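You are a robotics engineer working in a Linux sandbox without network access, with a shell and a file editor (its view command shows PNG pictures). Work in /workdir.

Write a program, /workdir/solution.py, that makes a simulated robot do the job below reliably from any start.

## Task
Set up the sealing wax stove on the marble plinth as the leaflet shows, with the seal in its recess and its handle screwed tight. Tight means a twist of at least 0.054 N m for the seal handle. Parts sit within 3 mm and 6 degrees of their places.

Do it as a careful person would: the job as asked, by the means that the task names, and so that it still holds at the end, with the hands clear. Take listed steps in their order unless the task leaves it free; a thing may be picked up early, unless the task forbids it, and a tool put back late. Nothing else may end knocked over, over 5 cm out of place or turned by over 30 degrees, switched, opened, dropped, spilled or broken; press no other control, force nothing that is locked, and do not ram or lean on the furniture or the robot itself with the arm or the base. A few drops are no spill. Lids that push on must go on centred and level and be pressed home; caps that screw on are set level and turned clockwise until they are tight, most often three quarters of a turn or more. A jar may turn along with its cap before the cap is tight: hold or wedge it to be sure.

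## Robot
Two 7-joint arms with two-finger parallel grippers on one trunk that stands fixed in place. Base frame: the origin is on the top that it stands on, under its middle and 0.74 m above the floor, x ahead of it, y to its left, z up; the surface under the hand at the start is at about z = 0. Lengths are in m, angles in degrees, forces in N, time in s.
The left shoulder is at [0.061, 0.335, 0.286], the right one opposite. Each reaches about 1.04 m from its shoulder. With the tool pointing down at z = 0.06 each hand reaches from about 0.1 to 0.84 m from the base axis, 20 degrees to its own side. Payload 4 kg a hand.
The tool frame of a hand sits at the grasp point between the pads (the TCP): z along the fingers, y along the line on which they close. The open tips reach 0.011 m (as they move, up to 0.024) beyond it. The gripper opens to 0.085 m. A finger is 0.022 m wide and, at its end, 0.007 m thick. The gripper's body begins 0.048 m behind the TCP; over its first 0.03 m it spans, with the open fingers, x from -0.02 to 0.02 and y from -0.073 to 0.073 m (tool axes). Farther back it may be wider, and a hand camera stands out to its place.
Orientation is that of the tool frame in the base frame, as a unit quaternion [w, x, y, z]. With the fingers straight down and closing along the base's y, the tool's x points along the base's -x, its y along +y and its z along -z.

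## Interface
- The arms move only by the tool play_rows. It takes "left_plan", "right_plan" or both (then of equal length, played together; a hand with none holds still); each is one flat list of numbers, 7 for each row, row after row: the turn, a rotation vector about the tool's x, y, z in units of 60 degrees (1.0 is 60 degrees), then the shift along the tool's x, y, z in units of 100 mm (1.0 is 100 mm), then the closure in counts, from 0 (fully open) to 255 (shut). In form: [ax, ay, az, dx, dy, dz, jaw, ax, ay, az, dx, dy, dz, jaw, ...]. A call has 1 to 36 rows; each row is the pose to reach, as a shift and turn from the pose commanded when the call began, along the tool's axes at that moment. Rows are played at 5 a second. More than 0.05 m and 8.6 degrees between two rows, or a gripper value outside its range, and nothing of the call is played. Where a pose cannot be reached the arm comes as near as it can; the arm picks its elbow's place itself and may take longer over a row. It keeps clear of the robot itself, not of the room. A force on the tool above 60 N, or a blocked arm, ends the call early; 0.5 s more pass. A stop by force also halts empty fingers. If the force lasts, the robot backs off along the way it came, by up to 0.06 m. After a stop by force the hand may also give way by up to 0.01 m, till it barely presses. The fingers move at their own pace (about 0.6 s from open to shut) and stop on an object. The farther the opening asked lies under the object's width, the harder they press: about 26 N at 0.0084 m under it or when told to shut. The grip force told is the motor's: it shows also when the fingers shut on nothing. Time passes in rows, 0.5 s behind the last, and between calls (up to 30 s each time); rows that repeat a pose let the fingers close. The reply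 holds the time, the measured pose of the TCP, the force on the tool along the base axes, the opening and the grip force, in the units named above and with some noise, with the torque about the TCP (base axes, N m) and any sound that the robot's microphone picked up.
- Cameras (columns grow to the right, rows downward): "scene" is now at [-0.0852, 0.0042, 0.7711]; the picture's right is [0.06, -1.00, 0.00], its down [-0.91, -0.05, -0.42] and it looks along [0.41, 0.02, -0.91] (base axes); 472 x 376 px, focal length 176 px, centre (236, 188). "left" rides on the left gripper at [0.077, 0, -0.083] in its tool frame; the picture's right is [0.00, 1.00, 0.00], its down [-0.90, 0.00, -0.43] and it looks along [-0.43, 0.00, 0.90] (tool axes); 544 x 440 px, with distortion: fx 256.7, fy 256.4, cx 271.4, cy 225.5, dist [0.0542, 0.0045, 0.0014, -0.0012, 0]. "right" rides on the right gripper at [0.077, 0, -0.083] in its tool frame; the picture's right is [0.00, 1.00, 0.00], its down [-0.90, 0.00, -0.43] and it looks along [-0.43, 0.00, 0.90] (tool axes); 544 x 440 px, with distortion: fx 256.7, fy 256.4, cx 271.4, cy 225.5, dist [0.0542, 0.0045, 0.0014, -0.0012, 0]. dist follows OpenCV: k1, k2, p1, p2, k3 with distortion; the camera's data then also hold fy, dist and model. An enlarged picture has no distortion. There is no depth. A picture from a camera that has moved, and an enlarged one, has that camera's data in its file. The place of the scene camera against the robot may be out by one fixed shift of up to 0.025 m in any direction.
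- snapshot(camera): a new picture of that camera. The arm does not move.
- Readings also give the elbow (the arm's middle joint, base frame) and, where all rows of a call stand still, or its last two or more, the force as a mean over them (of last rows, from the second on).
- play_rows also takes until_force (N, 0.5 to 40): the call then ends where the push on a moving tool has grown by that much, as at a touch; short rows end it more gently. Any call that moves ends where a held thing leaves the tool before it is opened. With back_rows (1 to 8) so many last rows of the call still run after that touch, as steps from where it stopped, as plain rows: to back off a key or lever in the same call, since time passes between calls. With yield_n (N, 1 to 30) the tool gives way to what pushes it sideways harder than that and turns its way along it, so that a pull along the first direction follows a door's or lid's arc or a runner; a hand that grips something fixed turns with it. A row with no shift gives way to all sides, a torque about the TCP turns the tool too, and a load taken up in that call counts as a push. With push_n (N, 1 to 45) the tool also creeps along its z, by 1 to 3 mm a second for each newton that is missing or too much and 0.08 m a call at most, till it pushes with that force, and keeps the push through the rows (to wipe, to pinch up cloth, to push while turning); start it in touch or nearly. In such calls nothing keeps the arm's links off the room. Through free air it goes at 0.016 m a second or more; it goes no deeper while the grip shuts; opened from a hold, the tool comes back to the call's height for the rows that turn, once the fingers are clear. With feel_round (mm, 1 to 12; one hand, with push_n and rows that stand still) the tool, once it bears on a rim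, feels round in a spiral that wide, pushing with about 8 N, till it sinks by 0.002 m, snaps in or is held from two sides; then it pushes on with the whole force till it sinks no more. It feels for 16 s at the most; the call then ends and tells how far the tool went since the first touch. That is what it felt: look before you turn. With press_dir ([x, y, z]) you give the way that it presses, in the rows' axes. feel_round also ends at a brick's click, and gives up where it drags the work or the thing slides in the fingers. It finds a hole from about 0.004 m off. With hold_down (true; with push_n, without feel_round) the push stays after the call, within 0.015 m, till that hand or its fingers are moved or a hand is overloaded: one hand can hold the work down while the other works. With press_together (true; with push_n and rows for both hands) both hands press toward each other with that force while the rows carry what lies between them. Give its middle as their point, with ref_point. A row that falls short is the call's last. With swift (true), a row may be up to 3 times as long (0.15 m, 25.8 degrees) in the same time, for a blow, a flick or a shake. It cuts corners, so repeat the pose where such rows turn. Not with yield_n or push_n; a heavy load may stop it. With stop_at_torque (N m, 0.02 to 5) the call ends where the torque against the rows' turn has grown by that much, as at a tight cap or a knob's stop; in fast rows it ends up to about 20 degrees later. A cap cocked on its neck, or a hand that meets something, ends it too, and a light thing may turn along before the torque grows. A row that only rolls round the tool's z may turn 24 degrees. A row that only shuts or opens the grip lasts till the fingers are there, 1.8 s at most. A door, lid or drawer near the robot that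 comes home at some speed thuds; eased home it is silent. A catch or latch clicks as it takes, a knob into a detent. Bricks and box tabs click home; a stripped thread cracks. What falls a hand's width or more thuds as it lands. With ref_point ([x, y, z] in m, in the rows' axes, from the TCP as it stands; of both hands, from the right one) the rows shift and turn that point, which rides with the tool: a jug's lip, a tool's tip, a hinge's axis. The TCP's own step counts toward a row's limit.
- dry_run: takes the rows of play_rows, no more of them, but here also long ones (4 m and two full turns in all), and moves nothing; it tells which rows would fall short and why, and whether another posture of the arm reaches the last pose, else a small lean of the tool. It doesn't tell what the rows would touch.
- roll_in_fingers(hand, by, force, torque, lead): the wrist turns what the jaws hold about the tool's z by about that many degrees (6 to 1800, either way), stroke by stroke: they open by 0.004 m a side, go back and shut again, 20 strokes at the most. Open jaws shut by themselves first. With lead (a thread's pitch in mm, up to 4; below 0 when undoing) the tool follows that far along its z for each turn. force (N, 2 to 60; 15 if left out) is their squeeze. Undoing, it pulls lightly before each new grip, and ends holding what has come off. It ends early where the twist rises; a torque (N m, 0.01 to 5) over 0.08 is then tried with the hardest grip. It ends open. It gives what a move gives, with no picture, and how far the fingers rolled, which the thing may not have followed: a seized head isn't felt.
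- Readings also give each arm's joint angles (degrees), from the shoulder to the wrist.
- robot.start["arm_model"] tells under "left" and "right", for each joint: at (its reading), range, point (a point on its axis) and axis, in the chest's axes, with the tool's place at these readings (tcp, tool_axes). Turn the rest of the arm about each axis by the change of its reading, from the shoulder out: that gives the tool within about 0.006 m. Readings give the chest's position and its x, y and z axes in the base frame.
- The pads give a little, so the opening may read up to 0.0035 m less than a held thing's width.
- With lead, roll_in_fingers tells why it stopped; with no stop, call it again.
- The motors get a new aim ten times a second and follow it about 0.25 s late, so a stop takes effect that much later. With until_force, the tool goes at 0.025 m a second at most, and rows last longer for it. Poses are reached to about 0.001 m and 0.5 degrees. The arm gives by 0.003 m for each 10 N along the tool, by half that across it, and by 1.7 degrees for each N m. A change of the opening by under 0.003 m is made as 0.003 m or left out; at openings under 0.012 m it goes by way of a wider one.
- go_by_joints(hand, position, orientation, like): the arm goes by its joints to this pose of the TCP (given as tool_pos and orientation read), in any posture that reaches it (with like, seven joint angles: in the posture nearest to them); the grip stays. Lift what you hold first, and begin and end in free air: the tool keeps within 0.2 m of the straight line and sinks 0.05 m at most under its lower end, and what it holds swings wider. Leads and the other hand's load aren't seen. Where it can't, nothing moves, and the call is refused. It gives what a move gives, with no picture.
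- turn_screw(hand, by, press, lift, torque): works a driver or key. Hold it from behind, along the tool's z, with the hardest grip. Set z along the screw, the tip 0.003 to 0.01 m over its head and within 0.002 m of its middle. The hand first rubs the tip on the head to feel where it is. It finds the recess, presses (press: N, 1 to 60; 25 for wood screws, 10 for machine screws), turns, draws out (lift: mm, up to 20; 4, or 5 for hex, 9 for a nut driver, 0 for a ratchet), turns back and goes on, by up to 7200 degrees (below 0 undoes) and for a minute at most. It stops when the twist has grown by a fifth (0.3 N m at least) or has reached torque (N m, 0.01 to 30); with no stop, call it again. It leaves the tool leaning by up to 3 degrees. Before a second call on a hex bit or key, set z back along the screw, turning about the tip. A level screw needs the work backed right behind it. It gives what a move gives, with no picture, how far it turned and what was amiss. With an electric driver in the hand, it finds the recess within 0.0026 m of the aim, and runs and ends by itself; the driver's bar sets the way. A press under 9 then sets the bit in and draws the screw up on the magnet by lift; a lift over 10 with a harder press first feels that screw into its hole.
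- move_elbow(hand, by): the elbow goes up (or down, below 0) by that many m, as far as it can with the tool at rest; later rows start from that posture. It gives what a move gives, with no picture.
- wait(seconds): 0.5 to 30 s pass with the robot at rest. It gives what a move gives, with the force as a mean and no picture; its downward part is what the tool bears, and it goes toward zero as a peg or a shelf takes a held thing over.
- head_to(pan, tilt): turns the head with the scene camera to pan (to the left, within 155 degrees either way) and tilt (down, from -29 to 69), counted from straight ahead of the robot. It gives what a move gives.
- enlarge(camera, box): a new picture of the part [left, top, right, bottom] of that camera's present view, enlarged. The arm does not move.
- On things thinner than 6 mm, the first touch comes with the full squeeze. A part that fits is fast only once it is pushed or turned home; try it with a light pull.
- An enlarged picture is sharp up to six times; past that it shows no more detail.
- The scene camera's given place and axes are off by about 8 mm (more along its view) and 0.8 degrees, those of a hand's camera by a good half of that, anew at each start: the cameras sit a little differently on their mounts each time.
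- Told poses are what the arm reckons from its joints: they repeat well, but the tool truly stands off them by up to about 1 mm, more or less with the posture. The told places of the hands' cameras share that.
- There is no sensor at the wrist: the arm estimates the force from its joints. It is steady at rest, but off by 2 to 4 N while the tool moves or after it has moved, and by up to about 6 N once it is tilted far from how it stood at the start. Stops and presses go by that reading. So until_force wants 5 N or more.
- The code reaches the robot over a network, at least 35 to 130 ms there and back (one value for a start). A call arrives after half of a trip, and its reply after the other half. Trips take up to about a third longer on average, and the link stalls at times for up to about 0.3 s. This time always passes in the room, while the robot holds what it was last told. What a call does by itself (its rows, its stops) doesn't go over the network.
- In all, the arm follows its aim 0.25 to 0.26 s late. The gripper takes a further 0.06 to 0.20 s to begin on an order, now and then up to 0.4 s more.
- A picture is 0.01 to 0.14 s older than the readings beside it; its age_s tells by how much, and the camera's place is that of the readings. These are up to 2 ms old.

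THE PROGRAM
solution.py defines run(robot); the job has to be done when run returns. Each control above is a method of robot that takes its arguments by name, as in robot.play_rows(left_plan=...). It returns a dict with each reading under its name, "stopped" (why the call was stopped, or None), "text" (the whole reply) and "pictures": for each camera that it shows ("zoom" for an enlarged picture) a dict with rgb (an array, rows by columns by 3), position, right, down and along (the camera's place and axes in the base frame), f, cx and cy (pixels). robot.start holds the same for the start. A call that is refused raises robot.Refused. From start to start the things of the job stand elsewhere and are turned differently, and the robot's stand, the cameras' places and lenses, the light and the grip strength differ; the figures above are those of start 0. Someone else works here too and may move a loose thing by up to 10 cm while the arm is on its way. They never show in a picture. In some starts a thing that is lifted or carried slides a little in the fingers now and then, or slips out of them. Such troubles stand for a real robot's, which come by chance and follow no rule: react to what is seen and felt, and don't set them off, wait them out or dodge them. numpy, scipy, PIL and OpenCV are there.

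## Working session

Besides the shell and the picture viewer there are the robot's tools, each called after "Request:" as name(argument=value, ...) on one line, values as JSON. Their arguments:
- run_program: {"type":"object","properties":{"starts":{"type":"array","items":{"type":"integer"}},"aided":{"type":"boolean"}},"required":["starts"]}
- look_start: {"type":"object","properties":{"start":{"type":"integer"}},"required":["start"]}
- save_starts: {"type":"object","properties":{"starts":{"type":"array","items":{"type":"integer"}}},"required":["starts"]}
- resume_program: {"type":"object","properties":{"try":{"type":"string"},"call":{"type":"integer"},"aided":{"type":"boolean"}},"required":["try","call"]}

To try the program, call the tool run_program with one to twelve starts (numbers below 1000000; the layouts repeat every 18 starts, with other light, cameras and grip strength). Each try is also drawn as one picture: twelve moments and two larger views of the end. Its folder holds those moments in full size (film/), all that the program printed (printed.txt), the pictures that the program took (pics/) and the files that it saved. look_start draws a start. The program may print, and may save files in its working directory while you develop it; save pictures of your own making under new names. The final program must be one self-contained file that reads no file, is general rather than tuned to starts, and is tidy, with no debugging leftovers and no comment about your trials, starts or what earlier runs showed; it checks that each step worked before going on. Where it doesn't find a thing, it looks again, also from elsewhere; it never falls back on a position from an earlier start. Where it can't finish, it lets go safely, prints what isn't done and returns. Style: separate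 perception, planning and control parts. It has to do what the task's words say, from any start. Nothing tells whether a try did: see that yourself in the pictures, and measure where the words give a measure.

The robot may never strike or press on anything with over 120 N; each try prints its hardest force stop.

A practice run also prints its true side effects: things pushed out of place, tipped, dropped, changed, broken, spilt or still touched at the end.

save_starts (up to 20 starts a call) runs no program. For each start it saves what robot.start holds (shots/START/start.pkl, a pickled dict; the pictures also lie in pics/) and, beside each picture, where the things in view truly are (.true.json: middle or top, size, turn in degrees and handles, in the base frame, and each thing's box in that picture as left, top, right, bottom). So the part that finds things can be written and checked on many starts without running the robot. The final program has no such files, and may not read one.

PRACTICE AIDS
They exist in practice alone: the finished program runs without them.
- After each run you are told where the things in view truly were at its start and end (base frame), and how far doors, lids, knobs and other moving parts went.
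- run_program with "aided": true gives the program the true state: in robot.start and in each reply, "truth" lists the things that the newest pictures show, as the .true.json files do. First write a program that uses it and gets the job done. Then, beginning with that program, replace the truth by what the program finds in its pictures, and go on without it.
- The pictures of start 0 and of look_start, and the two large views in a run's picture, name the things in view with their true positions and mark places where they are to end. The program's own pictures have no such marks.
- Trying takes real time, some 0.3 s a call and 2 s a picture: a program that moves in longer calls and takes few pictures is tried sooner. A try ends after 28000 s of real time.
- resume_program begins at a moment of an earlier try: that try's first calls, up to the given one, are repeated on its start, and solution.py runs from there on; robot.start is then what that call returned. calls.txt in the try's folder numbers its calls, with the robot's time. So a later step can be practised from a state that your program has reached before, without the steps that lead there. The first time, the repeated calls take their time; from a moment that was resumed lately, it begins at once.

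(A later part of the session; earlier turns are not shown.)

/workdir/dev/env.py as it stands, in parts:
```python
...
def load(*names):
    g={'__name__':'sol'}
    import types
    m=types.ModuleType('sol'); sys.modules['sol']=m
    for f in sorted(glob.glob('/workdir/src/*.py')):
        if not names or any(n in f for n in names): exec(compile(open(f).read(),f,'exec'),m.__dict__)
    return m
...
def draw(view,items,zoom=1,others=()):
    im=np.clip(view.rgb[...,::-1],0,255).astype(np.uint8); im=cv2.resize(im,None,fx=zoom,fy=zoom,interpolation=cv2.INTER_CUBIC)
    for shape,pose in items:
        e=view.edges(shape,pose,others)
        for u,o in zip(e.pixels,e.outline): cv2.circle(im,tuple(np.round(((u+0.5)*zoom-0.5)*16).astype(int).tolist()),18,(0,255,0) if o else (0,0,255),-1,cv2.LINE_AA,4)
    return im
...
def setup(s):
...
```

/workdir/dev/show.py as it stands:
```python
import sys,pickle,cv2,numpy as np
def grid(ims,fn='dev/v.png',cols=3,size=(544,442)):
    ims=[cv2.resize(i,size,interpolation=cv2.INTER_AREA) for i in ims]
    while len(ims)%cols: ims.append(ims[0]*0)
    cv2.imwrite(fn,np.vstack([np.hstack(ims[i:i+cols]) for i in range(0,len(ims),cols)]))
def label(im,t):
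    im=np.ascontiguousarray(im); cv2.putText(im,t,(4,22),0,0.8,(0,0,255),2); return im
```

```bash
cd /workdir; cat dev/env.py; cat dev/t1.py; cat dev/t2.py
```

```text
import sys,pickle,cv2,numpy as np,glob,time
sys.path.insert(0,'/workdir/dev')
from show import *
def load(*names):
    g={'__name__':'sol'}
    import types
    m=types.ModuleType('sol'); sys.modules['sol']=m
    for f in sorted(glob.glob('/workdir/src/*.py')):
        if not names or any(n in f for n in names): exec(compile(open(f).read(),f,'exec'),m.__dict__)
    return m
S=load()
globals().update({k:v for k,v in S.__dict__.items() if not k.startswith('__')})
def toolpose(st,side):
    q=st[side+'_orientation']; T=shift(st[side+'_tool_pos']); T[:3,:3]=Rotation.from_quat([*q[1:],q[0]]).as_matrix(); return T
def toldcam(p):
    T=shift(p['position']); T[:3,:3]=np.array([p['right'],p['down'],p['along']]).T; return T
def draw(view,items,zoom=1,others=()):
    im=np.clip(view.rgb[...,::-1],0,255).astype(np.uint8); im=cv2.resize(im,None,fx=zoom,fy=zoom,interpolation=cv2.INTER_CUBIC)
    for shape,pose in items:
        e=view.edges(shape,pose,others)
        for u,o in zip(e.pixels,e.outline): cv2.circle(im,tuple(np.round(((u+0.5)*zoom-0.5)*16).astype(int).tolist()),18,(0,255,0) if o else (0,0,255),-1,cv2.LINE_AA,4)
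    return im
np.set_printoptions(precision=2,suppress=True,linewidth=200)
STARTS=[0,1,2,3,5,6,7,10,11,12,13,14]
def data(s): return pickle.load(open(f'/workdir/runs/012_start{s}/log.pkl','rb'))

def setup(s):
    d=data(s); V={}
    for side in ('left','right'):
        E=[e for e in d['log'] if e['side']==side]
        cam=Camera(CAMERA_MOUNT,board_blue(E[0]['pic']['rgb']))
        cam.mount,q=calibrate(E[1]['pic'],cam,E[1]['st'][side+'_finger_gap'])
        for e in E: V.setdefault(e['name'],[]).append(View(e['pic'],cam,toolpose(e['st'],side),e['st'][side+'_finger_gap']))
    return d,V
from env import *
ims=[]
for s in STARTS:
    d=data(s)
    for side in ('left','right'):
        E=[e for e in d['log'] if e['side']==side]
        cam=Camera(CAMERA_MOUNT,board_blue(E[0]['pic']['rgb']))
        gap=E[1]['st'][side+'_finger_gap']
        t=time.time(); m,q=calibrate(E[1]['pic'],cam,gap); t=time.time()-t
        err=(m[:3,3]-CAMERA_MOUNT[:3,3])/MM; rot=rotation_vector(m@inverse(CAMERA_MOUNT))
        cam.mount=m; out=''
        tr=d['truth']['marble plinth']; P=shift([*tr['centre'][:2],0.011])@turn(Z,tr['yaw'])
        for e in E:
            if 'plinth' in e['name']:
                T=toolpose(e['st'],side); v=View(e['pic'],cam,T,e['st'][side+'_finger_gap'])
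                f=fit(PLINTH,P,[v],(20,20,20,5,5,5),10*MM)
                dd=T[:3,:3].T@(carry(f.pose,np.array([0,0,0.024]))-carry(P,np.array([0,0,0.024])))/MM
                out+=f"| {e['name'][0]} {np.round(dd,1)} {(T[:3,:3].T@rotation_vector(f.pose@inverse(P)))[:2]} q{f.support[0]:.2f}"
        print(s,side[0],np.round(err,1),rot,'%.2f'%q,out)
        if s in (0,12,13): ims.append(draw(View(E[1]['pic'],cam,np.eye(4)),[(Shape('p',pads(gap)),np.eye(4))],2))
print(t); grid(ims,cols=3,size=(660,536))
from env import *
ims=[]
NAMES={PLINTH:'marble plinth',TEA_LIGHT:'tea light',PLATE:'stove plate',SPOON:'melting spoon',HEAD:'square seal head',HANDLE:'seal handle'}
for s in [int(a) for a in sys.argv[1:]] or STARTS:
    d,V=setup(s); W=V['wide']; t0=time.time()
    sc=Scene(W); tr=d['truth']
    line=f"{s} board {(sc.board.pose[:2,3]-tr['blue project board']['centre'][:2])/MM} {heading(sc.board.pose[:3,0]):.1f}"
    for shape,n,rests in ((PLINTH,1,None),(REST,1,None),(HOLDER,4,None),(PLATE,1,((0,0),)),(TEA_LIGHT,1,((0,0),)),(SPOON,1,((0,0),(-12,0))),(HANDLE,1,((84,0),)),(HEAD,1,((0,0),(35,0),(90,0),(125,0))),(PEG,1,None)):
        t=time.time(); c=sc.spot(shape,W,sc.things,rests,count=5+n); t=time.time()-t
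        line+=f" | {shape.name[-6:]} {[round(float(x[0]),2) for x in c[:n+1]]}"
        for score,pose in c[:n]:
            th=Thing(shape,pose)
            if shape in NAMES:
                line+=f" e{length(th.middle[:2]-tr[NAMES[shape]]['centre'][:2])/MM:.0f}"
            if shape in (HOLDER,REST,PLINTH): th.pose=sc.settle(shape,pose,[max(W,key=lambda v:-abs(v.eye[1]-pose[1,3]))],0.003,[],level=True).pose
            sc.things.append(th)
            if shape is HOLDER: sc.things.append(Thing(PILLAR,th.pose@at(0,0,3)))
        line+=f" {t:.1f}s"
    print(line)
    ims+=[draw(v,[(t.shape,t.pose) for t in sc.things+[sc.board]]) for v in W]
grid(ims[:12],cols=4,size=(490,398))
```

```bash
cd /workdir; cat dev/lib0.py dev/kin0.py dev/show.py; cat dev/exp10.py | head -150
```

```text
import numpy as np, cv2, pickle
from scipy.spatial.transform import Rotation as Rot
def q2R(q): return Rot.from_quat([q[1],q[2],q[3],q[0]]).as_matrix()
def R2q(R):
    q=Rot.from_matrix(R).as_quat(); return [float(q[3]),float(q[0]),float(q[1]),float(q[2])]
DOWN=np.diag([-1.,1,-1])
def Rz(d): return Rot.from_euler('z',d,degrees=True).as_matrix()
def Ry(d): return Rot.from_euler('y',d,degrees=True).as_matrix()
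def Rx(d): return Rot.from_euler('x',d,degrees=True).as_matrix()
class Arm:
    def __init__(s,robot,side):
        s.r=robot; s.side=side; s.last=robot.start; s.jaw=0; s.cmd=None
    @property
    def p(s): return np.array(s.last[s.side+'_tool_pos'])
    @property
    def R(s): return q2R(s.last[s.side+'_orientation'])
    def move(s,p,R=None,jaw=None,step=0.04,astep=8,hold=1,**kw):
        p=np.array(p,float); R=s.R if R is None else R
        if jaw is not None: s.jaw=jaw
        while True:
            p0,R0=(s.p,s.R) if s.cmd is None else s.cmd
            d=R0.T@(p-p0); rv=Rot.from_matrix(R0.T@R).as_rotvec(degrees=True)
            n=max(1,int(np.ceil(max(np.linalg.norm(d)/step,np.linalg.norm(rv)/astep))))
            rows=[]
            for i in range(1,min(n,34)+1): rows+=list(rv*i/n/60)+list(d*i/n/0.1)+[s.jaw]
            rows+=rows[-7:]*hold
            s.last=s.r.play_rows(**{s.side+'_plan':[float(x) for x in rows]},**kw)
            k=min(n,34)/n; s.cmd=None if s.last['stopped'] else (p0+R0@d*k,R0@Rot.from_rotvec(rv*k,degrees=True).as_matrix())
            if n<=34 or s.last['stopped']: return s.last
def rodr(a,t):
    K=np.array([[0,-a[2],a[1]],[a[2],0,-a[0]],[-a[1],a[0],0]])
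    return np.eye(3)+np.sin(t)[:,None,None]*K+(1-np.cos(t))[:,None,None]*(K@K)
class Chain:
    def __init__(s,start,side):
        m=start['arm_model'][side]; c=np.array(start['chest position'])
        s.q0=np.radians(m['at']); s.lim=np.radians(m['range']); s.pt=np.array(m['point'])+c
        s.ax=np.array(m['axis']); s.ax/=np.linalg.norm(s.ax,axis=1)[:,None]
        s.tcp=np.array(m['tcp'])+c; s.R0=Rot.from_matrix(np.array(m['tool_axes']).T).as_matrix()
    def fk(s,q):
        n=len(q); R=np.tile(np.eye(3),(n,1,1)); t=np.zeros((n,3)); P=[];A=[]
        for i in range(7):
            P.append(R@s.pt[i]+t); A.append(R@s.ax[i])
            R=R@rodr(s.ax[i],q[:,i]-s.q0[i]); t=P[-1]-R@s.pt[i]
        return R@s.tcp+t,R@s.R0,np.stack(P,1),np.stack(A,1)
    def ik(s,p,R,q,it=40):
        q=q.copy()
        for k in range(it):
            pp,RR,P,A=s.fk(q)
            e=np.hstack([p-pp,0.3*Rot.from_matrix(R@RR.transpose(0,2,1)).as_rotvec()])
            J=np.concatenate([np.cross(A,pp[:,None]-P),0.3*A],2).transpose(0,2,1)
            dq=(J.transpose(0,2,1)@np.linalg.solve(J@J.transpose(0,2,1)+1e-3*np.eye(6),e[...,None]))[...,0]
            dq*=np.minimum(1,0.6/(np.abs(dq).max(1,keepdims=True)+1e-9))
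            q+=dq
            q[:,::2]=(q[:,::2]+np.pi)%(2*np.pi)-np.pi
        ok=(np.linalg.norm(e,axis=1)<1e-3)
        marg=np.degrees(np.minimum(q-s.lim[:,0],s.lim[:,1]-q).min(1))
        return q,ok,marg,P
def goto(A,p,R,verbose=True):
    ch=Chain(A.r.start,A.side); rng=np.random.default_rng(0)
    cur=np.radians(A.last[A.side+'_joint angles'])
    seeds=cur+rng.normal(size=(150,7))*np.array([.8,.3,.8,.2,1,.5,2])
    q,ok,marg,P=ch.ik(np.array(p),R,seeds)
    cost=np.abs(q-cur).max(1)*10-np.minimum(marg,25)*2-P[:,3,2]*150+np.where(ok&(marg>2),0,1e6)
    i=np.argmin(cost)
    if cost[i]>1e5: print('no ik',p); return False
    try:
        t=A.last['time_s']
        A.last=A.r.go_by_joints(hand=A.side,position=[float(x) for x in p],orientation=R2q(R),like=[float(x) for x in np.degrees(q[i])])
        A.cmd=None
        if verbose: print('goto',np.round(np.degrees(q[i])),A.last[A.side+'_joint angles'],np.round(A.p-p,4),A.last['stopped'],round(A.last['time_s']-t,1))
        return True
    except A.r.Refused as e:
        print('refused',e); return False
def lookpose(tgt,dist,yaw,tilt,side=0):
    R=Rz(yaw)@Rx(side)@Ry(25.4-tilt)@DOWN; al=R@np.array([-0.43,0,0.903])
    return np.array(tgt)-al*dist-R@np.array([0.077,0,-0.083]),R
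LOG=[]
def shoot(A,half,name,c=(271,225)):
    st=A.r.wait(seconds=0.5); A.last=st
    r=A.r.enlarge(camera=A.side,box=[c[0]-half,c[1]-half*0.81,c[0]+half,c[1]+half*0.81])
    LOG.append(dict(name=name,side=A.side,pic=r['pictures']['zoom'],st={k:v for k,v in st.items() if k not in('pictures','text')}))
def look(A,tgt,dist,yaw,tilt,half,name,side=0):
    p,R=lookpose(tgt,dist,yaw,tilt,side)
    if goto(A,p+[0,0,0.06],R):
        A.move(p,R); shoot(A,half,name); A.move(p+[0,0,0.06],R)

def rep(A,tag):
    s=A.last; h=A.side
    print(tag,s['time_s'],s[h+'_tool_pos'],'F',s[h+'_ft_force'],'T',s[h+'_torque'],'gap',s[h+'_finger_gap'],s[h+'_grip_force'],(s['stopped'] or '')[:90],[ (k,v) for k,v in s.items() if k not in A.r.start and 'allow' not in k and 'stopped' not in k and 'mean' not in k])
def jaw(w): return float(np.clip(255*(1-w/0.0855),0,255))
def truth(A,name,cam=None):
    t=[t for t in A.r.wait(seconds=0.5)['truth'] if t['name']==name]
    print('   ',[(x['centre'],x['yaw'],x['tilt'],x['foot_top_z']) for x in t]); return t[0] if t else None
def back(pic,u,z):
    d=pic['along']+pic['right']*(u[0]-pic['cx'])/pic['f']+pic['down']*(u[1]-pic['cy'])/pic['f']
    return pic['position']+d*(z-pic['position'][2])/d[2]
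import sys,pickle,cv2,numpy as np
def grid(ims,fn='dev/v.png',cols=3,size=(544,442)):
    ims=[cv2.resize(i,size,interpolation=cv2.INTER_AREA) for i in ims]
    while len(ims)%cols: ims.append(ims[0]*0)
    cv2.imwrite(fn,np.vstack([np.hstack(ims[i:i+cols]) for i in range(0,len(ims),cols)]))
def label(im,t):
    im=np.ascontiguousarray(im); cv2.putText(im,t,(4,22),0,0.8,(0,0,255),2); return im
import numpy as np, cv2, pickle
from scipy.spatial.transform import Rotation as Rot
def q2R(q): return Rot.from_quat([q[1],q[2],q[3],q[0]]).as_matrix()
def R2q(R):
    q=Rot.from_matrix(R).as_quat(); return [float(q[3]),float(q[0]),float(q[1]),float(q[2])]
DOWN=np.diag([-1.,1,-1])
def Rz(d): return Rot.from_euler('z',d,degrees=True).as_matrix()
def Ry(d): return Rot.from_euler('y',d,degrees=True).as_matrix()
def Rx(d): return Rot.from_euler('x',d,degrees=True).as_matrix()
class Arm:
    def __init__(s,robot,side):
        s.r=robot; s.side=side; s.last=robot.start; s.jaw=0; s.cmd=None
    @property
    def p(s): return np.array(s.last[s.side+'_tool_pos'])
    @property
    def R(s): return q2R(s.last[s.side+'_orientation'])
    def move(s,p,R=None,jaw=None,step=0.04,astep=8,hold=1,**kw):
        p=np.array(p,float); R=s.R if R is None else R
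        if jaw is not None: s.jaw=jaw
        while True:
            p0,R0=(s.p,s.R) if s.cmd is None else s.cmd
            d=R0.T@(p-p0); rv=Rot.from_matrix(R0.T@R).as_rotvec(degrees=True)
            n=max(1,int(np.ceil(max(np.linalg.norm(d)/step,np.linalg.norm(rv)/astep))))
            rows=[]
            for i in range(1,min(n,34)+1): rows+=list(rv*i/n/60)+list(d*i/n/0.1)+[s.jaw]
            rows+=rows[-7:]*hold
            s.last=s.r.play_rows(**{s.side+'_plan':[float(x) for x in rows]},**kw)
            k=min(n,34)/n; s.cmd=None if s.last['stopped'] else (p0+R0@d*k,R0@Rot.from_rotvec(rv*k,degrees=True).as_matrix())
            if n<=34 or s.last['stopped']: return s.last
def rodr(a,t):
    K=np.array([[0,-a[2],a[1]],[a[2],0,-a[0]],[-a[1],a[0],0]])
    return np.eye(3)+np.sin(t)[:,None,None]*K+(1-np.cos(t))[:,None,None]*(K@K)
class Chain:
    def __init__(s,start,side):
        m=start['arm_model'][side]; c=np.array(start['chest position'])
        s.q0=np.radians(m['at']); s.lim=np.radians(m['range']); s.pt=np.array(m['point'])+c
        s.ax=np.array(m['axis']); s.ax/=np.linalg.norm(s.ax,axis=1)[:,None]
        s.tcp=np.array(m['tcp'])+c; s.R0=Rot.from_matrix(np.array(m['tool_axes']).T).as_matrix()
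    def fk(s,q):
        n=len(q); R=np.tile(np.eye(3),(n,1,1)); t=np.zeros((n,3)); P=[];A=[]
        for i in range(7):
            P.append(R@s.pt[i]+t); A.append(R@s.ax[i])
            R=R@rodr(s.ax[i],q[:,i]-s.q0[i]); t=P[-1]-R@s.pt[i]
        return R@s.tcp+t,R@s.R0,np.stack(P,1),np.stack(A,1)
    def ik(s,p,R,q,it=40):
        q=q.copy()
        for k in range(it):
            pp,RR,P,A=s.fk(q)
            e=np.hstack([p-pp,0.3*Rot.from_matrix(R@RR.transpose(0,2,1)).as_rotvec()])
            J=np.concatenate([np.cross(A,pp[:,None]-P),0.3*A],2).transpose(0,2,1)
            dq=(J.transpose(0,2,1)@np.linalg.solve(J@J.transpose(0,2,1)+1e-3*np.eye(6),e[...,None]))[...,0]
            dq*=np.minimum(1,0.6/(np.abs(dq).max(1,keepdims=True)+1e-9))
            q+=dq
            q[:,::2]=(q[:,::2]+np.pi)%(2*np.pi)-np.pi
        ok=(np.linalg.norm(e,axis=1)<1e-3)
        marg=np.degrees(np.minimum(q-s.lim[:,0],s.lim[:,1]-q).min(1))
        return q,ok,marg,P
def goto(A,p,R,verbose=True):
    ch=Chain(A.r.start,A.side); rng=np.random.default_rng(0)
    cur=np.radians(A.last[A.side+'_joint angles'])
    seeds=cur+rng.normal(size=(150,7))*np.array([.8,.3,.8,.2,1,.5,2])
    q,ok,marg,P=ch.ik(np.array(p),R,seeds)
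    cost=np.abs(q-cur).max(1)*10-np.minimum(marg,25)*2-P[:,3,2]*150+np.where(ok&(marg>2),0,1e6)
    i=np.argmin(cost)
    if cost[i]>1e5: print('no ik',p); return False
    try:
        t=A.last['time_s']
        A.last=A.r.go_by_joints(hand=A.side,position=[float(x) for x in p],orientation=R2q(R),like=[float(x) for x in np.degrees(q[i])])
        A.cmd=None
        if verbose: print('goto',np.round(np.degrees(q[i])),A.last[A.side+'_joint angles'],np.round(A.p-p,4),A.last['stopped'],round(A.last['time_s']-t,1))
        return True
    except A.r.Refused as e:
        print('refused',e); return False
def lookpose(tgt,dist,yaw,tilt,side=0):
    R=Rz(yaw)@Rx(side)@Ry(25.4-tilt)@DOWN; al=R@np.array([-0.43,0,0.903])
    return np.array(tgt)-al*dist-R@np.array([0.077,0,-0.083]),R
LOG=[]
def shoot(A,half,name,c=(271,225)):
    st=A.r.wait(seconds=0.5); A.last=st
    r=A.r.enlarge(camera=A.side,box=[c[0]-half,c[1]-half*0.81,c[0]+half,c[1]+half*0.81])
    LOG.append(dict(name=name,side=A.side,pic=r['pictures']['zoom'],st={k:v for k,v in st.items() if k not in('pictures','text')}))
def look(A,tgt,dist,yaw,tilt,half,name,side=0):
    p,R=lookpose(tgt,dist,yaw,tilt,side)
    if goto(A,p+[0,0,0.06],R):
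        A.move(p,R); shoot(A,half,name); A.move(p+[0,0,0.06],R)

def rep(A,tag):
    s=A.last; h=A.side
    print(tag,s['time_s'],s[h+'_tool_pos'],'F',s[h+'_ft_force'],'T',s[h+'_torque'],'gap',s[h+'_finger_gap'],s[h+'_grip_force'],(s['stopped'] or '')[:90],[ (k,v) for k,v in s.items() if k not in A.r.start and 'allow' not in k and 'stopped' not in k and 'mean' not in k])
def jaw(w): return float(np.clip(255*(1-w/0.0855),0,255))
def truth(A,name,cam=None):
    t=[t for t in A.r.wait(seconds=0.5)['truth'] if t['name']==name]
    print('   ',[(x['centre'],x['yaw'],x['tilt'],x['foot_top_z']) for x in t]); return t[0] if t else None
def back(pic,u,z):
    d=pic['along']+pic['right']*(u[0]-pic['cx'])/pic['f']+pic['down']*(u[1]-pic['cy'])/pic['f']
    return pic['position']+d*(z-pic['position'][2])/d[2]
def direction(A,c,z):
    p,Q=lookpose(c,0.2,0,0); A.move(p,Q); shoot(A,80,'top')
    pic=LOG[-1]['pic']; hsv=cv2.cvtColor(pic['rgb'],cv2.COLOR_RGB2HSV)
    m=((hsv[...,0]<30)&(hsv[...,1]>70)).astype(np.uint8)
    n,lab,st,ce=cv2.connectedComponentsWithStats(cv2.morphologyEx(m,cv2.MORPH_OPEN,np.ones((5,5))))
    k=1+np.argmax(st[1:,4]/(1+np.linalg.norm(ce[1:]-[272,221],axis=1)/30))
    v,u=np.nonzero(lab==k); U=np.c_[u,v].astype(float); mu=U.mean(0); e=np.linalg.eigh(np.cov(U.T))[1][:,1]
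    t=(U-mu)@e
    if t.max()<-t.min(): e=-e
    d=back(pic,mu+e*50,z)-back(pic,mu,z); return d/np.linalg.norm(d)

def full(A,name):
    t=[t for t in A.r.wait(seconds=0.5)['truth'] if t['name']==name]
    print('   ',t); return t[0] if t else None
def run(robot):
  L=Arm(robot,'left'); R=Arm(robot,'right')
  T={t['name']:t for t in robot.start['truth']}
  var={231:'A',180:'B',218:'C'}[int(robot.start['pictures']['scene']['f']+0.5)]; print('variant',var)
  try:
    pl=T['marble plinth']; ax=Rz(pl['yaw'])[:,0]; rec=np.array(pl['centre'])+0.052*ax; rec=rec[:2]
    w90=lambda a:(a+45)%90-45
    L.move([0.35,0.35,0.3])
    h=T['square seal head']; c=np.array(h['centre'])[:2]; Q=Rz(w90(h['yaw']))@DOWN
    R.move([*c,0.12],Q,jaw=jaw(0.04)); R.move([*c,0.043],Q); R.move([*c,0.043],Q,jaw=255,hold=0); rep(R,'head')
    R.move([*c,0.1],Q); Q=Rz(w90(pl['yaw']))@DOWN; R.move([*rec,0.1],Q); R.move([*rec,0.072],Q)
    R.move([*rec,0.055],Q,step=0.004,hold=0,until_force=6); rep(R,'down')
    if R.p[2]>0.065:
        R.last=robot.play_rows(right_plan=[0,0,0,0,0,0,255]*3,push_n=12,feel_round=3); R.cmd=None; rep(R,'feel')
    R.move(R.p,Q,jaw=jaw(0.04),hold=0); R.move([*rec,0.12],Q); full(R,'square seal head')
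    hd=T['seal handle']; c=np.array(hd['centre']); d=direction(R,c,0.022); c=np.array(truth(R,'seal handle')['centre']); yaw=np.degrees(np.arctan2(d[1],d[0])); print('dir',yaw)
    al=35
    k=c-d*0.022; k[2]=0.0245
    Q=Rz(yaw)@Ry(-al)@DOWN; g=k-Q[:,2]*0.017
    if not goto(R,g-Q[:,2]*0.08,Q):
        Q=Q@Rz(180); goto(R,g-Q[:,2]*0.08,Q)
    R.move(g,Q,jaw=jaw(0.042)); R.move(g,Q,jaw=255,hold=0); rep(R,'handle'); R.move(g+[0,0,0.15],Q)
    axis=d*np.cos(np.radians(6))+[0,0,-np.sin(np.radians(6))]
    foot=Q.T@(k+axis*0.0595-g)
    up=Rot.from_rotvec(np.cross(axis,[0,0,-1])/np.linalg.norm(np.cross(axis,[0,0,-1]))*np.radians(84)).as_matrix()@Q
    st=np.array([0.36,-0.19])
    for want in (30,50,10,70):
        Q2=Rz(want-np.degrees(np.arctan2(up[1,2],up[0,2])))@up
        if goto(R,np.array([*st,0.15])-Q2@foot,Q2): break
    R.move(np.array([*st,0.02])-Q2@foot,Q2)
    R.move(np.array([*st,0.0])-Q2@foot,Q2,step=0.004,hold=0,until_force=6); rep(R,'down'); print('foot',R.p+Q2@foot); truth(R,'seal handle')
    p=R.p; R.move(p,Q2,jaw=jaw(0.045),hold=0); R.move(p-Q2[:,2]*0.05,Q2); R.move(p-Q2[:,2]*0.05+[0,0,0.08],Q2); t=truth(R,'seal handle')
    st=np.array(t['centre'][:2])
    Q=Rz(-20)@DOWN
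    if not goto(R,[*st,0.17],Q): R.move([*st,0.17],Q)
    z=0.011+0.057+0.017
    R.move([*st,z],Q,jaw=jaw(0.04)); R.move([*st,z],Q,jaw=255,hold=0); rep(R,'grip'); full(R,'seal handle')
    R.move([*st,z+0.07],Q); shoot(R,110,'held',(271,260))
    off=np.array([0.002,0.001]) if var=='C' else np.zeros(2)
    R.move([*(rec+off),z+0.07],Q);  R.move([*(rec+off),z+0.05],Q); shoot(R,110,'over',(271,260)); full(R,'seal handle')
```

View /workdir/start0/pics/000_scene.png

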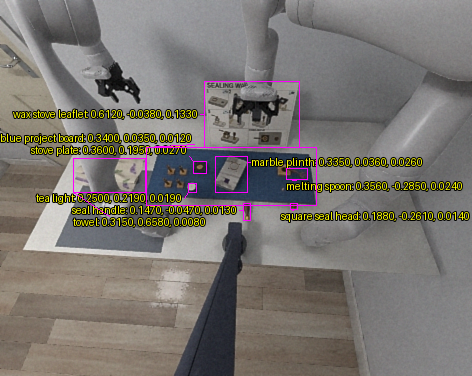

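```bash
cd /workdir; cat > dev/t3.py <<'E'
from env import *
d,V=setup(1)
print([ (k,len(v)) for k,v in V.items()])
for k,t in d['truth'].items(): print(k,{a:t[a] for a in t if a not in('name','box')})
ims=[]
for s in (1,5,14):
    d,V=setup(s)
    ims+=[draw(v,[]) for v in V['wide']]+[draw(V['far melting spoon'][-1],[]) ]
grid(ims,cols=3,size=(640,520))
E
python dev/t3.py
```

```text
[('wide', 2), ('fingers', 2), ('far tea light', 2), ('far stove plate', 2), ('far marble plinth', 2), ('far pillar 26 18', 1), ('near pillar 26 18', 1), ('near stove plate', 1), ('near tea light', 1), ('near marble plinth', 4), ('far square seal head', 1), ('far seal handle', 1), ('far melting spoon', 1), ('near melting spoon', 1), ('near seal handle', 1), ('near square seal head', 1)]
marble plinth {'centre': [0.355, -0.088, 0.026], 'size': [0.17, 0.1, 0.029], 'yaw': -19.0, 'tilt': 0, 'foot_top_z': [0.011, 0.04]}
tea light {'centre': [0.208, 0.042, 0.019], 'size': [0.038, 0.038, 0.016], 'yaw': 45.0, 'tilt': 0, 'foot_top_z': [0.011, 0.027]}
pillar 26 24 {'centre': [0.26, 0.235, 0.046], 'size': [0.012, 0.012, 0.066], 'yaw': -90.0, 'tilt': 0, 'foot_top_z': [0.013, 0.079]}
pillar 26 18 {'centre': [0.26, 0.175, 0.046], 'size': [0.012, 0.012, 0.066], 'yaw': -90.0, 'tilt': 0, 'foot_top_z': [0.013, 0.079]}
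pillar 33 24 {'centre': [0.33, 0.235, 0.046], 'size': [0.012, 0.012, 0.066], 'yaw': -90.0, 'tilt': 0, 'foot_top_z': [0.013, 0.079]}
pillar 33 18 {'centre': [0.33, 0.175, 0.046], 'size': [0.012, 0.012, 0.066], 'yaw': -90.0, 'tilt': 0, 'foot_top_z': [0.013, 0.079]}
stove plate {'centre': [0.36, 0.095, 0.027], 'size': [0.058, 0.058, 0.008], 'yaw': -90.0, 'tilt': 0, 'foot_top_z': [0.023, 0.031]}
melting spoon {'centre': [0.394, -0.325, 0.024], 'size': [0.106, 0.036, 0.024], 'yaw': -31.0, 'tilt': 1, 'foot_top_z': [0.011, 0.037]}
square seal head {'centre': [0.205, -0.23, 0.025], 'size': [0.024, 0.024, 0.027], 'yaw': -61.0, 'tilt': 0, 'foot_top_z': [0.011, 0.038]}
seal handle {'centre': [0.236, -0.321, 0.024], 'size': [0.029, 0.029, 0.075], 'yaw': 142.0, 'tilt': 84, 'foot_top_z': [0.006, 0.042]}
wax stove leaflet {'centre': [0.605, -0.097, 0.133], 'size': [0.42, 0.193, 0.265], 'yaw': -90.0, 'tilt': 0, 'foot_top_z': [0.0, 0.265]}
blue project board {'centre': [0.34, -0.065, 0.012], 'size': [0.8, 0.28, 0.024], 'yaw': -90.0, 'tilt': 0, 'foot_top_z': [0.0, 0.024]}
towel {'centre': [0.315, 0.558, 0.008], 'corners': [[0.201, 0.411, 0.016], [0.399, 0.397, 0.001], [0.434, 0.708, 0.003], [0.252, 0.722, 0.001]], 'top_z': 0.044, 'own_corners': [[0.434, 0.708, 0.003], [0.252, 0.722, 0.001], [0.238, 0.407, 0.001], [0.367, 0.402, 0.001]], 'lies_open': 0.44}
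```

View /workdir/dev/v.png

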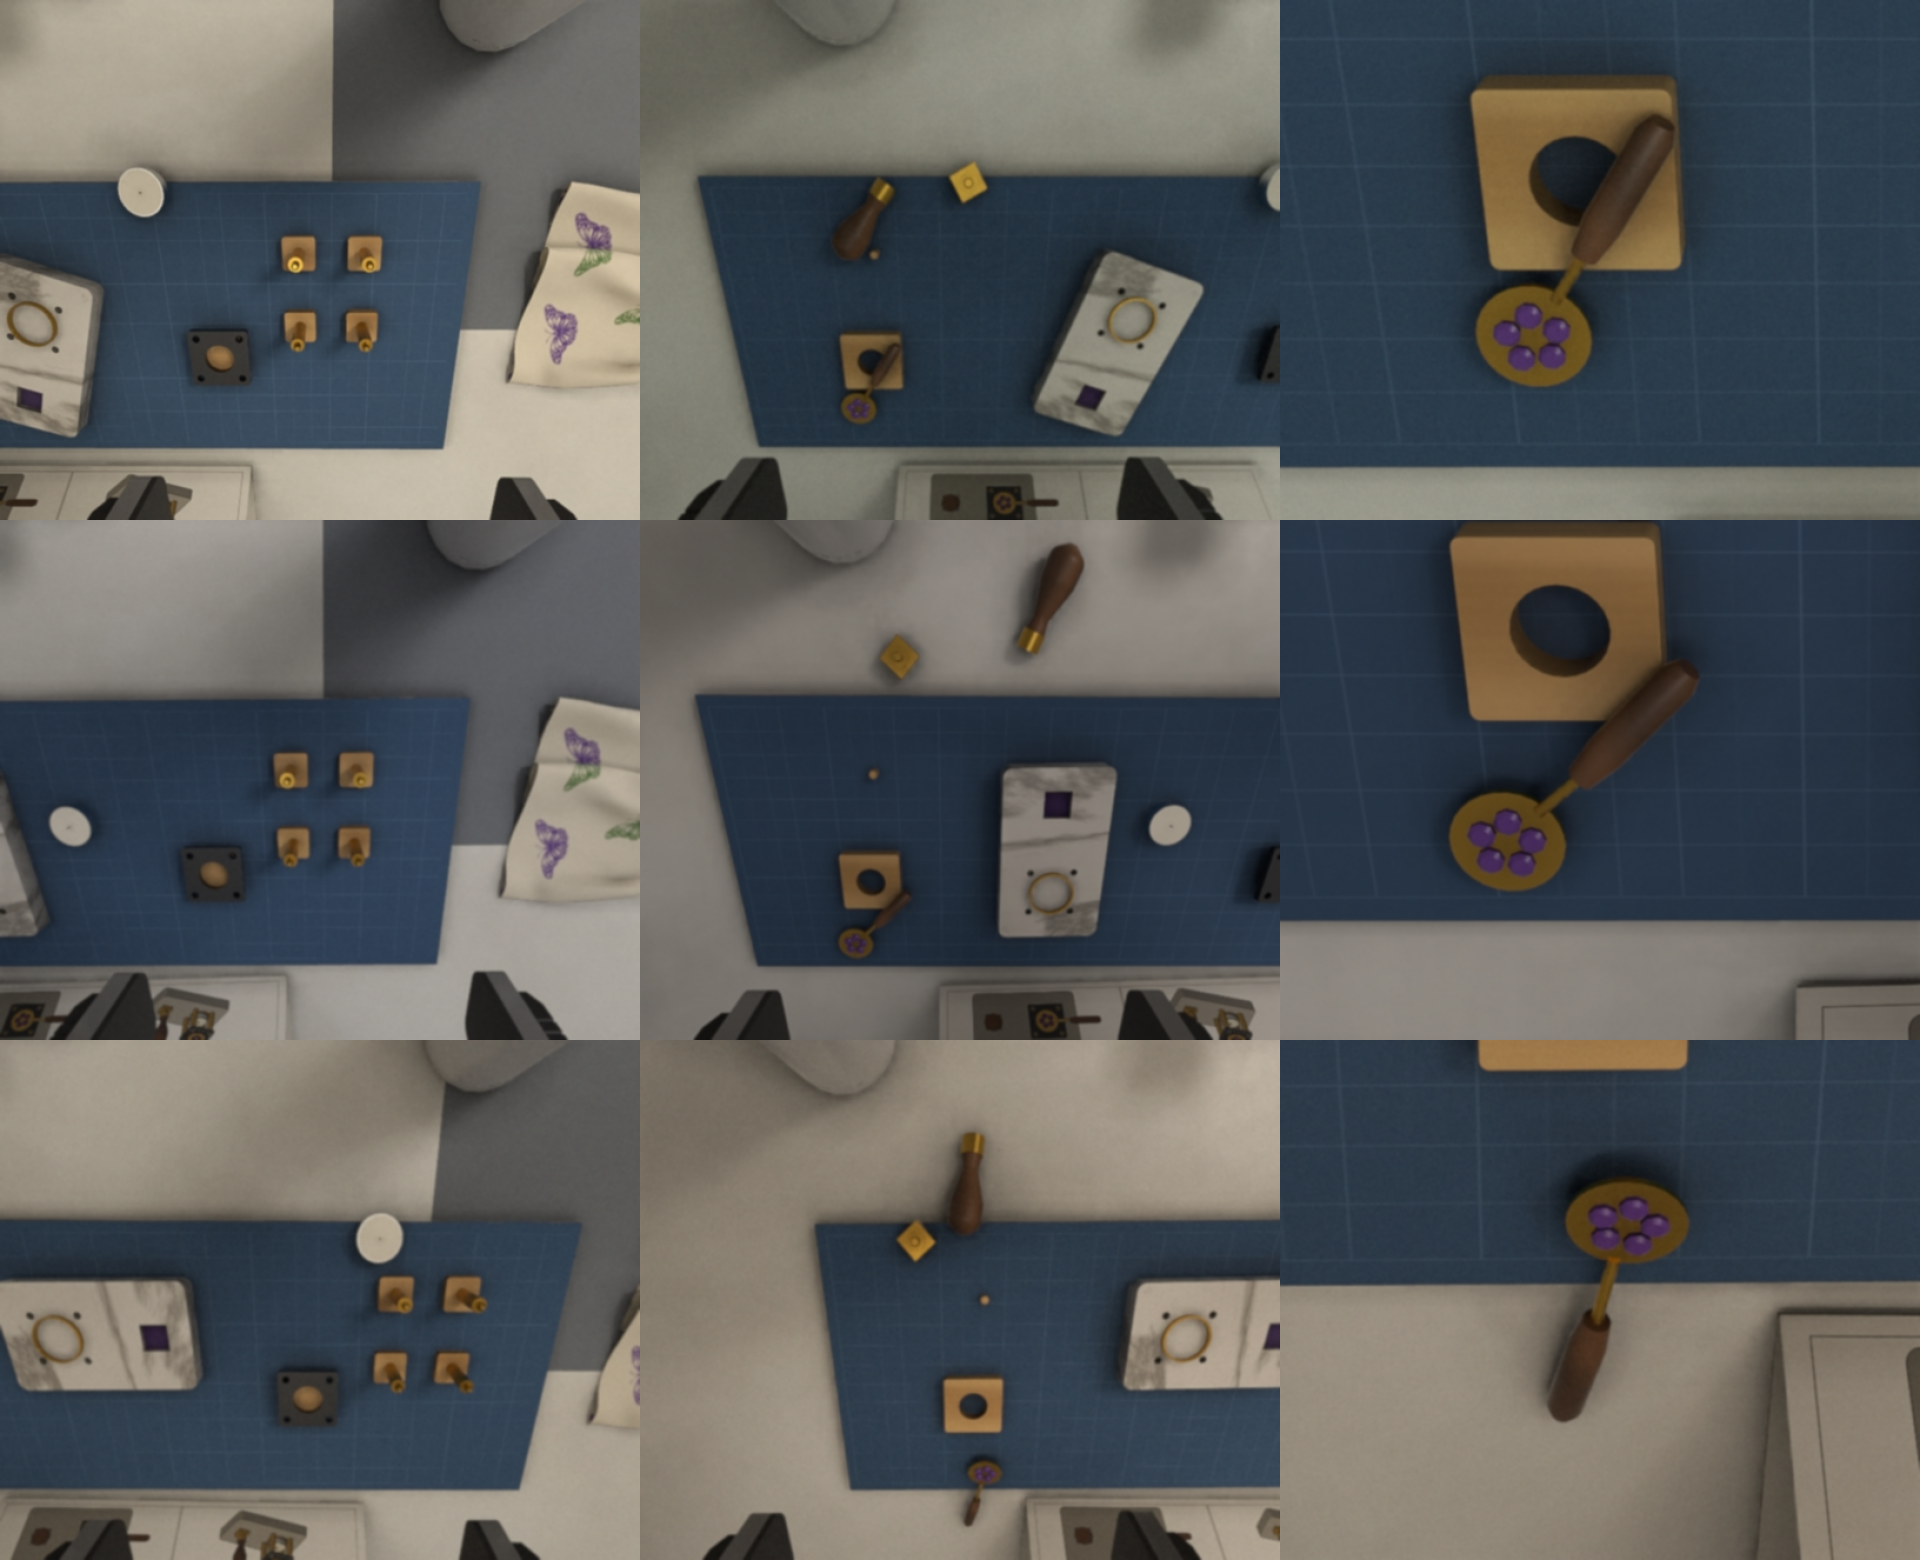

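```bash
cd /workdir; ls shots shots/0 shots/0/pics; python - <<'E'
import json,glob,numpy as np
for s in range(18):
    T={}
    for f in glob.glob(f'shots/{s}/pics/*.true.json'):
        j=json.load(open(f)); j=j if isinstance(j,list) else j.get('things',j)
        for t in j: T[t['name']]=t
    b=np.array(T['blue project board']['centre']); 
    def rel(n): 
        t=T.get(n); return (np.round((np.array(t['centre'])-b)[:2]*1000).astype(int).tolist(),t.get('yaw'),t.get('tilt')) if t else None
    print(s,b[:2],T['blue project board']['yaw'],'leaf',rel('wax stove leaflet'),T['wax stove leaflet']['size'][:2],'spoon',rel('melting spoon'),'pl',rel('marble plinth')[:2],'hd',rel('square seal head'),'h',rel('seal handle'))
E
```

```text
shots:
0
1
10
11
12
13
14
15
16
17
2
22
3
4
40
5
58
6
7
8
9

shots/0:
pics
start.pkl

shots/0/pics:
000_left.json
000_left.png
000_left.true.json
000_right.json
000_right.png
000_right.true.json
000_scene.json
000_scene.png
000_scene.true.json
0 [0.34  0.035] -90.0 leaf ([272, -73], -89.0, 0) [0.42, 0.193] spoon ([16, -320], -109.0, 1) pl ([-5, 1], 160.0) hd ([-152, -296], 88.0, 0) h ([-193, -82], -99.0, 84)
1 [ 0.34  -0.065] -90.0 leaf ([265, -32], -90.0, 0) [0.42, 0.193] spoon ([54, -260], -31.0, 1) pl ([15, -23], -19.0) hd ([-135, -165], -61.0, 0) h ([-104, -256], 142.0, 84)
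2 [ 0.29  -0.065] -90.0 leaf ([271, -77], -89.0, 0) [0.42, 0.193] spoon ([53, -215], -34.0, 9) pl ([42, -69], -166.0) hd ([-127, -47], 31.0, 0) h ([-70, -306], -122.0, 84)
3 [ 0.34  -0.065] -90.0 leaf ([273, 23], -90.0, 0) [0.42, 0.193] spoon ([-38, -247], 102.0, 9) pl ([-19, -70], 166.0) hd ([-176, -51], 19.0, 0) h ([-188, -245], -124.0, 84)
4 [ 0.34  -0.065] -90.0 leaf ([264, -83], -92.0, 0) [0.42, 0.193] spoon ([-45, -325], -90.0, 9) pl ([-40, 0], -90.0) hd ([-74, -123], 110.0, 0) h ([-119, -293], -86.0, 84)
5 [ 0.34  -0.065] -90.0 leaf ([260, 19], -88.0, 0) [0.42, 0.193] spoon ([77, -258], -43.0, 1) pl ([1, -82], -179.0) hd ([-169, -222], 138.0, 0) h ([-209, -101], -116.0, 84)
6 [ 0.34  -0.065] -90.0 leaf ([269, 13], -91.0, 0) [0.42, 0.193] spoon ([-21, -320], 99.0, 9) pl ([35, -22], 1.0) hd ([-152, -5], 111.0, 35) h ([-181, -79], -135.0, 84)
7 [ 0.339 -0.072] -90.0 leaf ([265, -21], -92.0, 0) [0.42, 0.193] spoon ([60, -270], -94.0, 0) pl ([-39, -72], -114.0) hd ([-150, -218], 124.0, 34) h ([-88, -306], 33.0, 84)
8 [ 0.34  -0.065] -90.0 leaf ([255, 0], -90.0, 0) [0.42, 0.193] spoon ([-24, -289], -63.0, 9) pl ([14, 4], 38.0) hd ([-164, -129], 111.0, 0) h ([-96, -281], 69.0, 84)
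9 [ 0.29  -0.065] -90.0 leaf ([260, -6], -91.0, 0) [0.42, 0.193] spoon ([49, -280], -5.0, 2) pl ([0, -91], 69.0) hd ([-139, -27], 145.0, 0) h ([-94, -223], -12.0, 84)
10 [ 0.332 -0.118] -90.0 leaf ([282, -32], -90.0, 0) [0.42, 0.193] spoon ([61, -273], -72.0, 1) pl ([26, -32], -20.0) hd ([-94, -202], -143.0, 0) h ([-164, -229], 85.0, 97)
11 [0.34  0.035] -90.0 leaf ([257, 38], -89.0, 0) [0.42, 0.193] spoon ([108, -295], 75.0, 9) pl ([-40, 0], -90.0) hd ([-178, -149], -86.0, 126) h ([-65, -220], -79.0, 84)
12 [ 0.34  -0.065] -90.0 leaf ([255, 0], -90.0, 0) [0.42, 0.193] spoon ([-57, -332], 41.0, 9) pl ([-13, -136], -19.0) hd ([-178, -48], 75.0, 0) h ([-211, -266], -20.0, 84)
13 [ 0.34  -0.015] -90.0 leaf ([269, 64], -92.0, 0) [0.42, 0.193] spoon ([58, -310], -76.0, 1) pl ([43, -115], -170.0) hd ([-166, -39], 26.0, 90) h ([-177, -130], -161.0, 84)
14 [0.34  0.035] -90.0 leaf ([255, 12], -91.0, 0) [0.42, 0.193] spoon ([143, -254], 167.0, 17) pl ([-42, -31], 91.0) hd ([-126, -310], 131.0, 0) h ([-167, -265], -121.0, 76)
15 [ 0.34  -0.065] -90.0 leaf ([265, 5], -92.0, 0) [0.42, 0.193] spoon ([130, -306], 149.0, 17) pl ([-65, -1], 162.0) hd ([-178, -233], -176.0, 126) h ([-185, -284], 131.0, 85)
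16 [ 0.341 -0.183] -90.0 leaf ([263, 7], -89.0, 0) [0.42, 0.193] spoon ([-43, -291], -42.0, 9) pl ([39, -24], 149.0) hd ([-168, 72], 159.0, 90) h ([-152, -159], -168.0, 98)
17 [ 0.29  -0.115] -90.0 leaf ([266, -95], -88.0, 0) [0.42, 0.193] spoon ([60, -358], 119.0, 9) pl ([13, -83], -59.0) hd ([-152, -23], 121.0, 36) h ([-178, -86], -102.0, 84)
```

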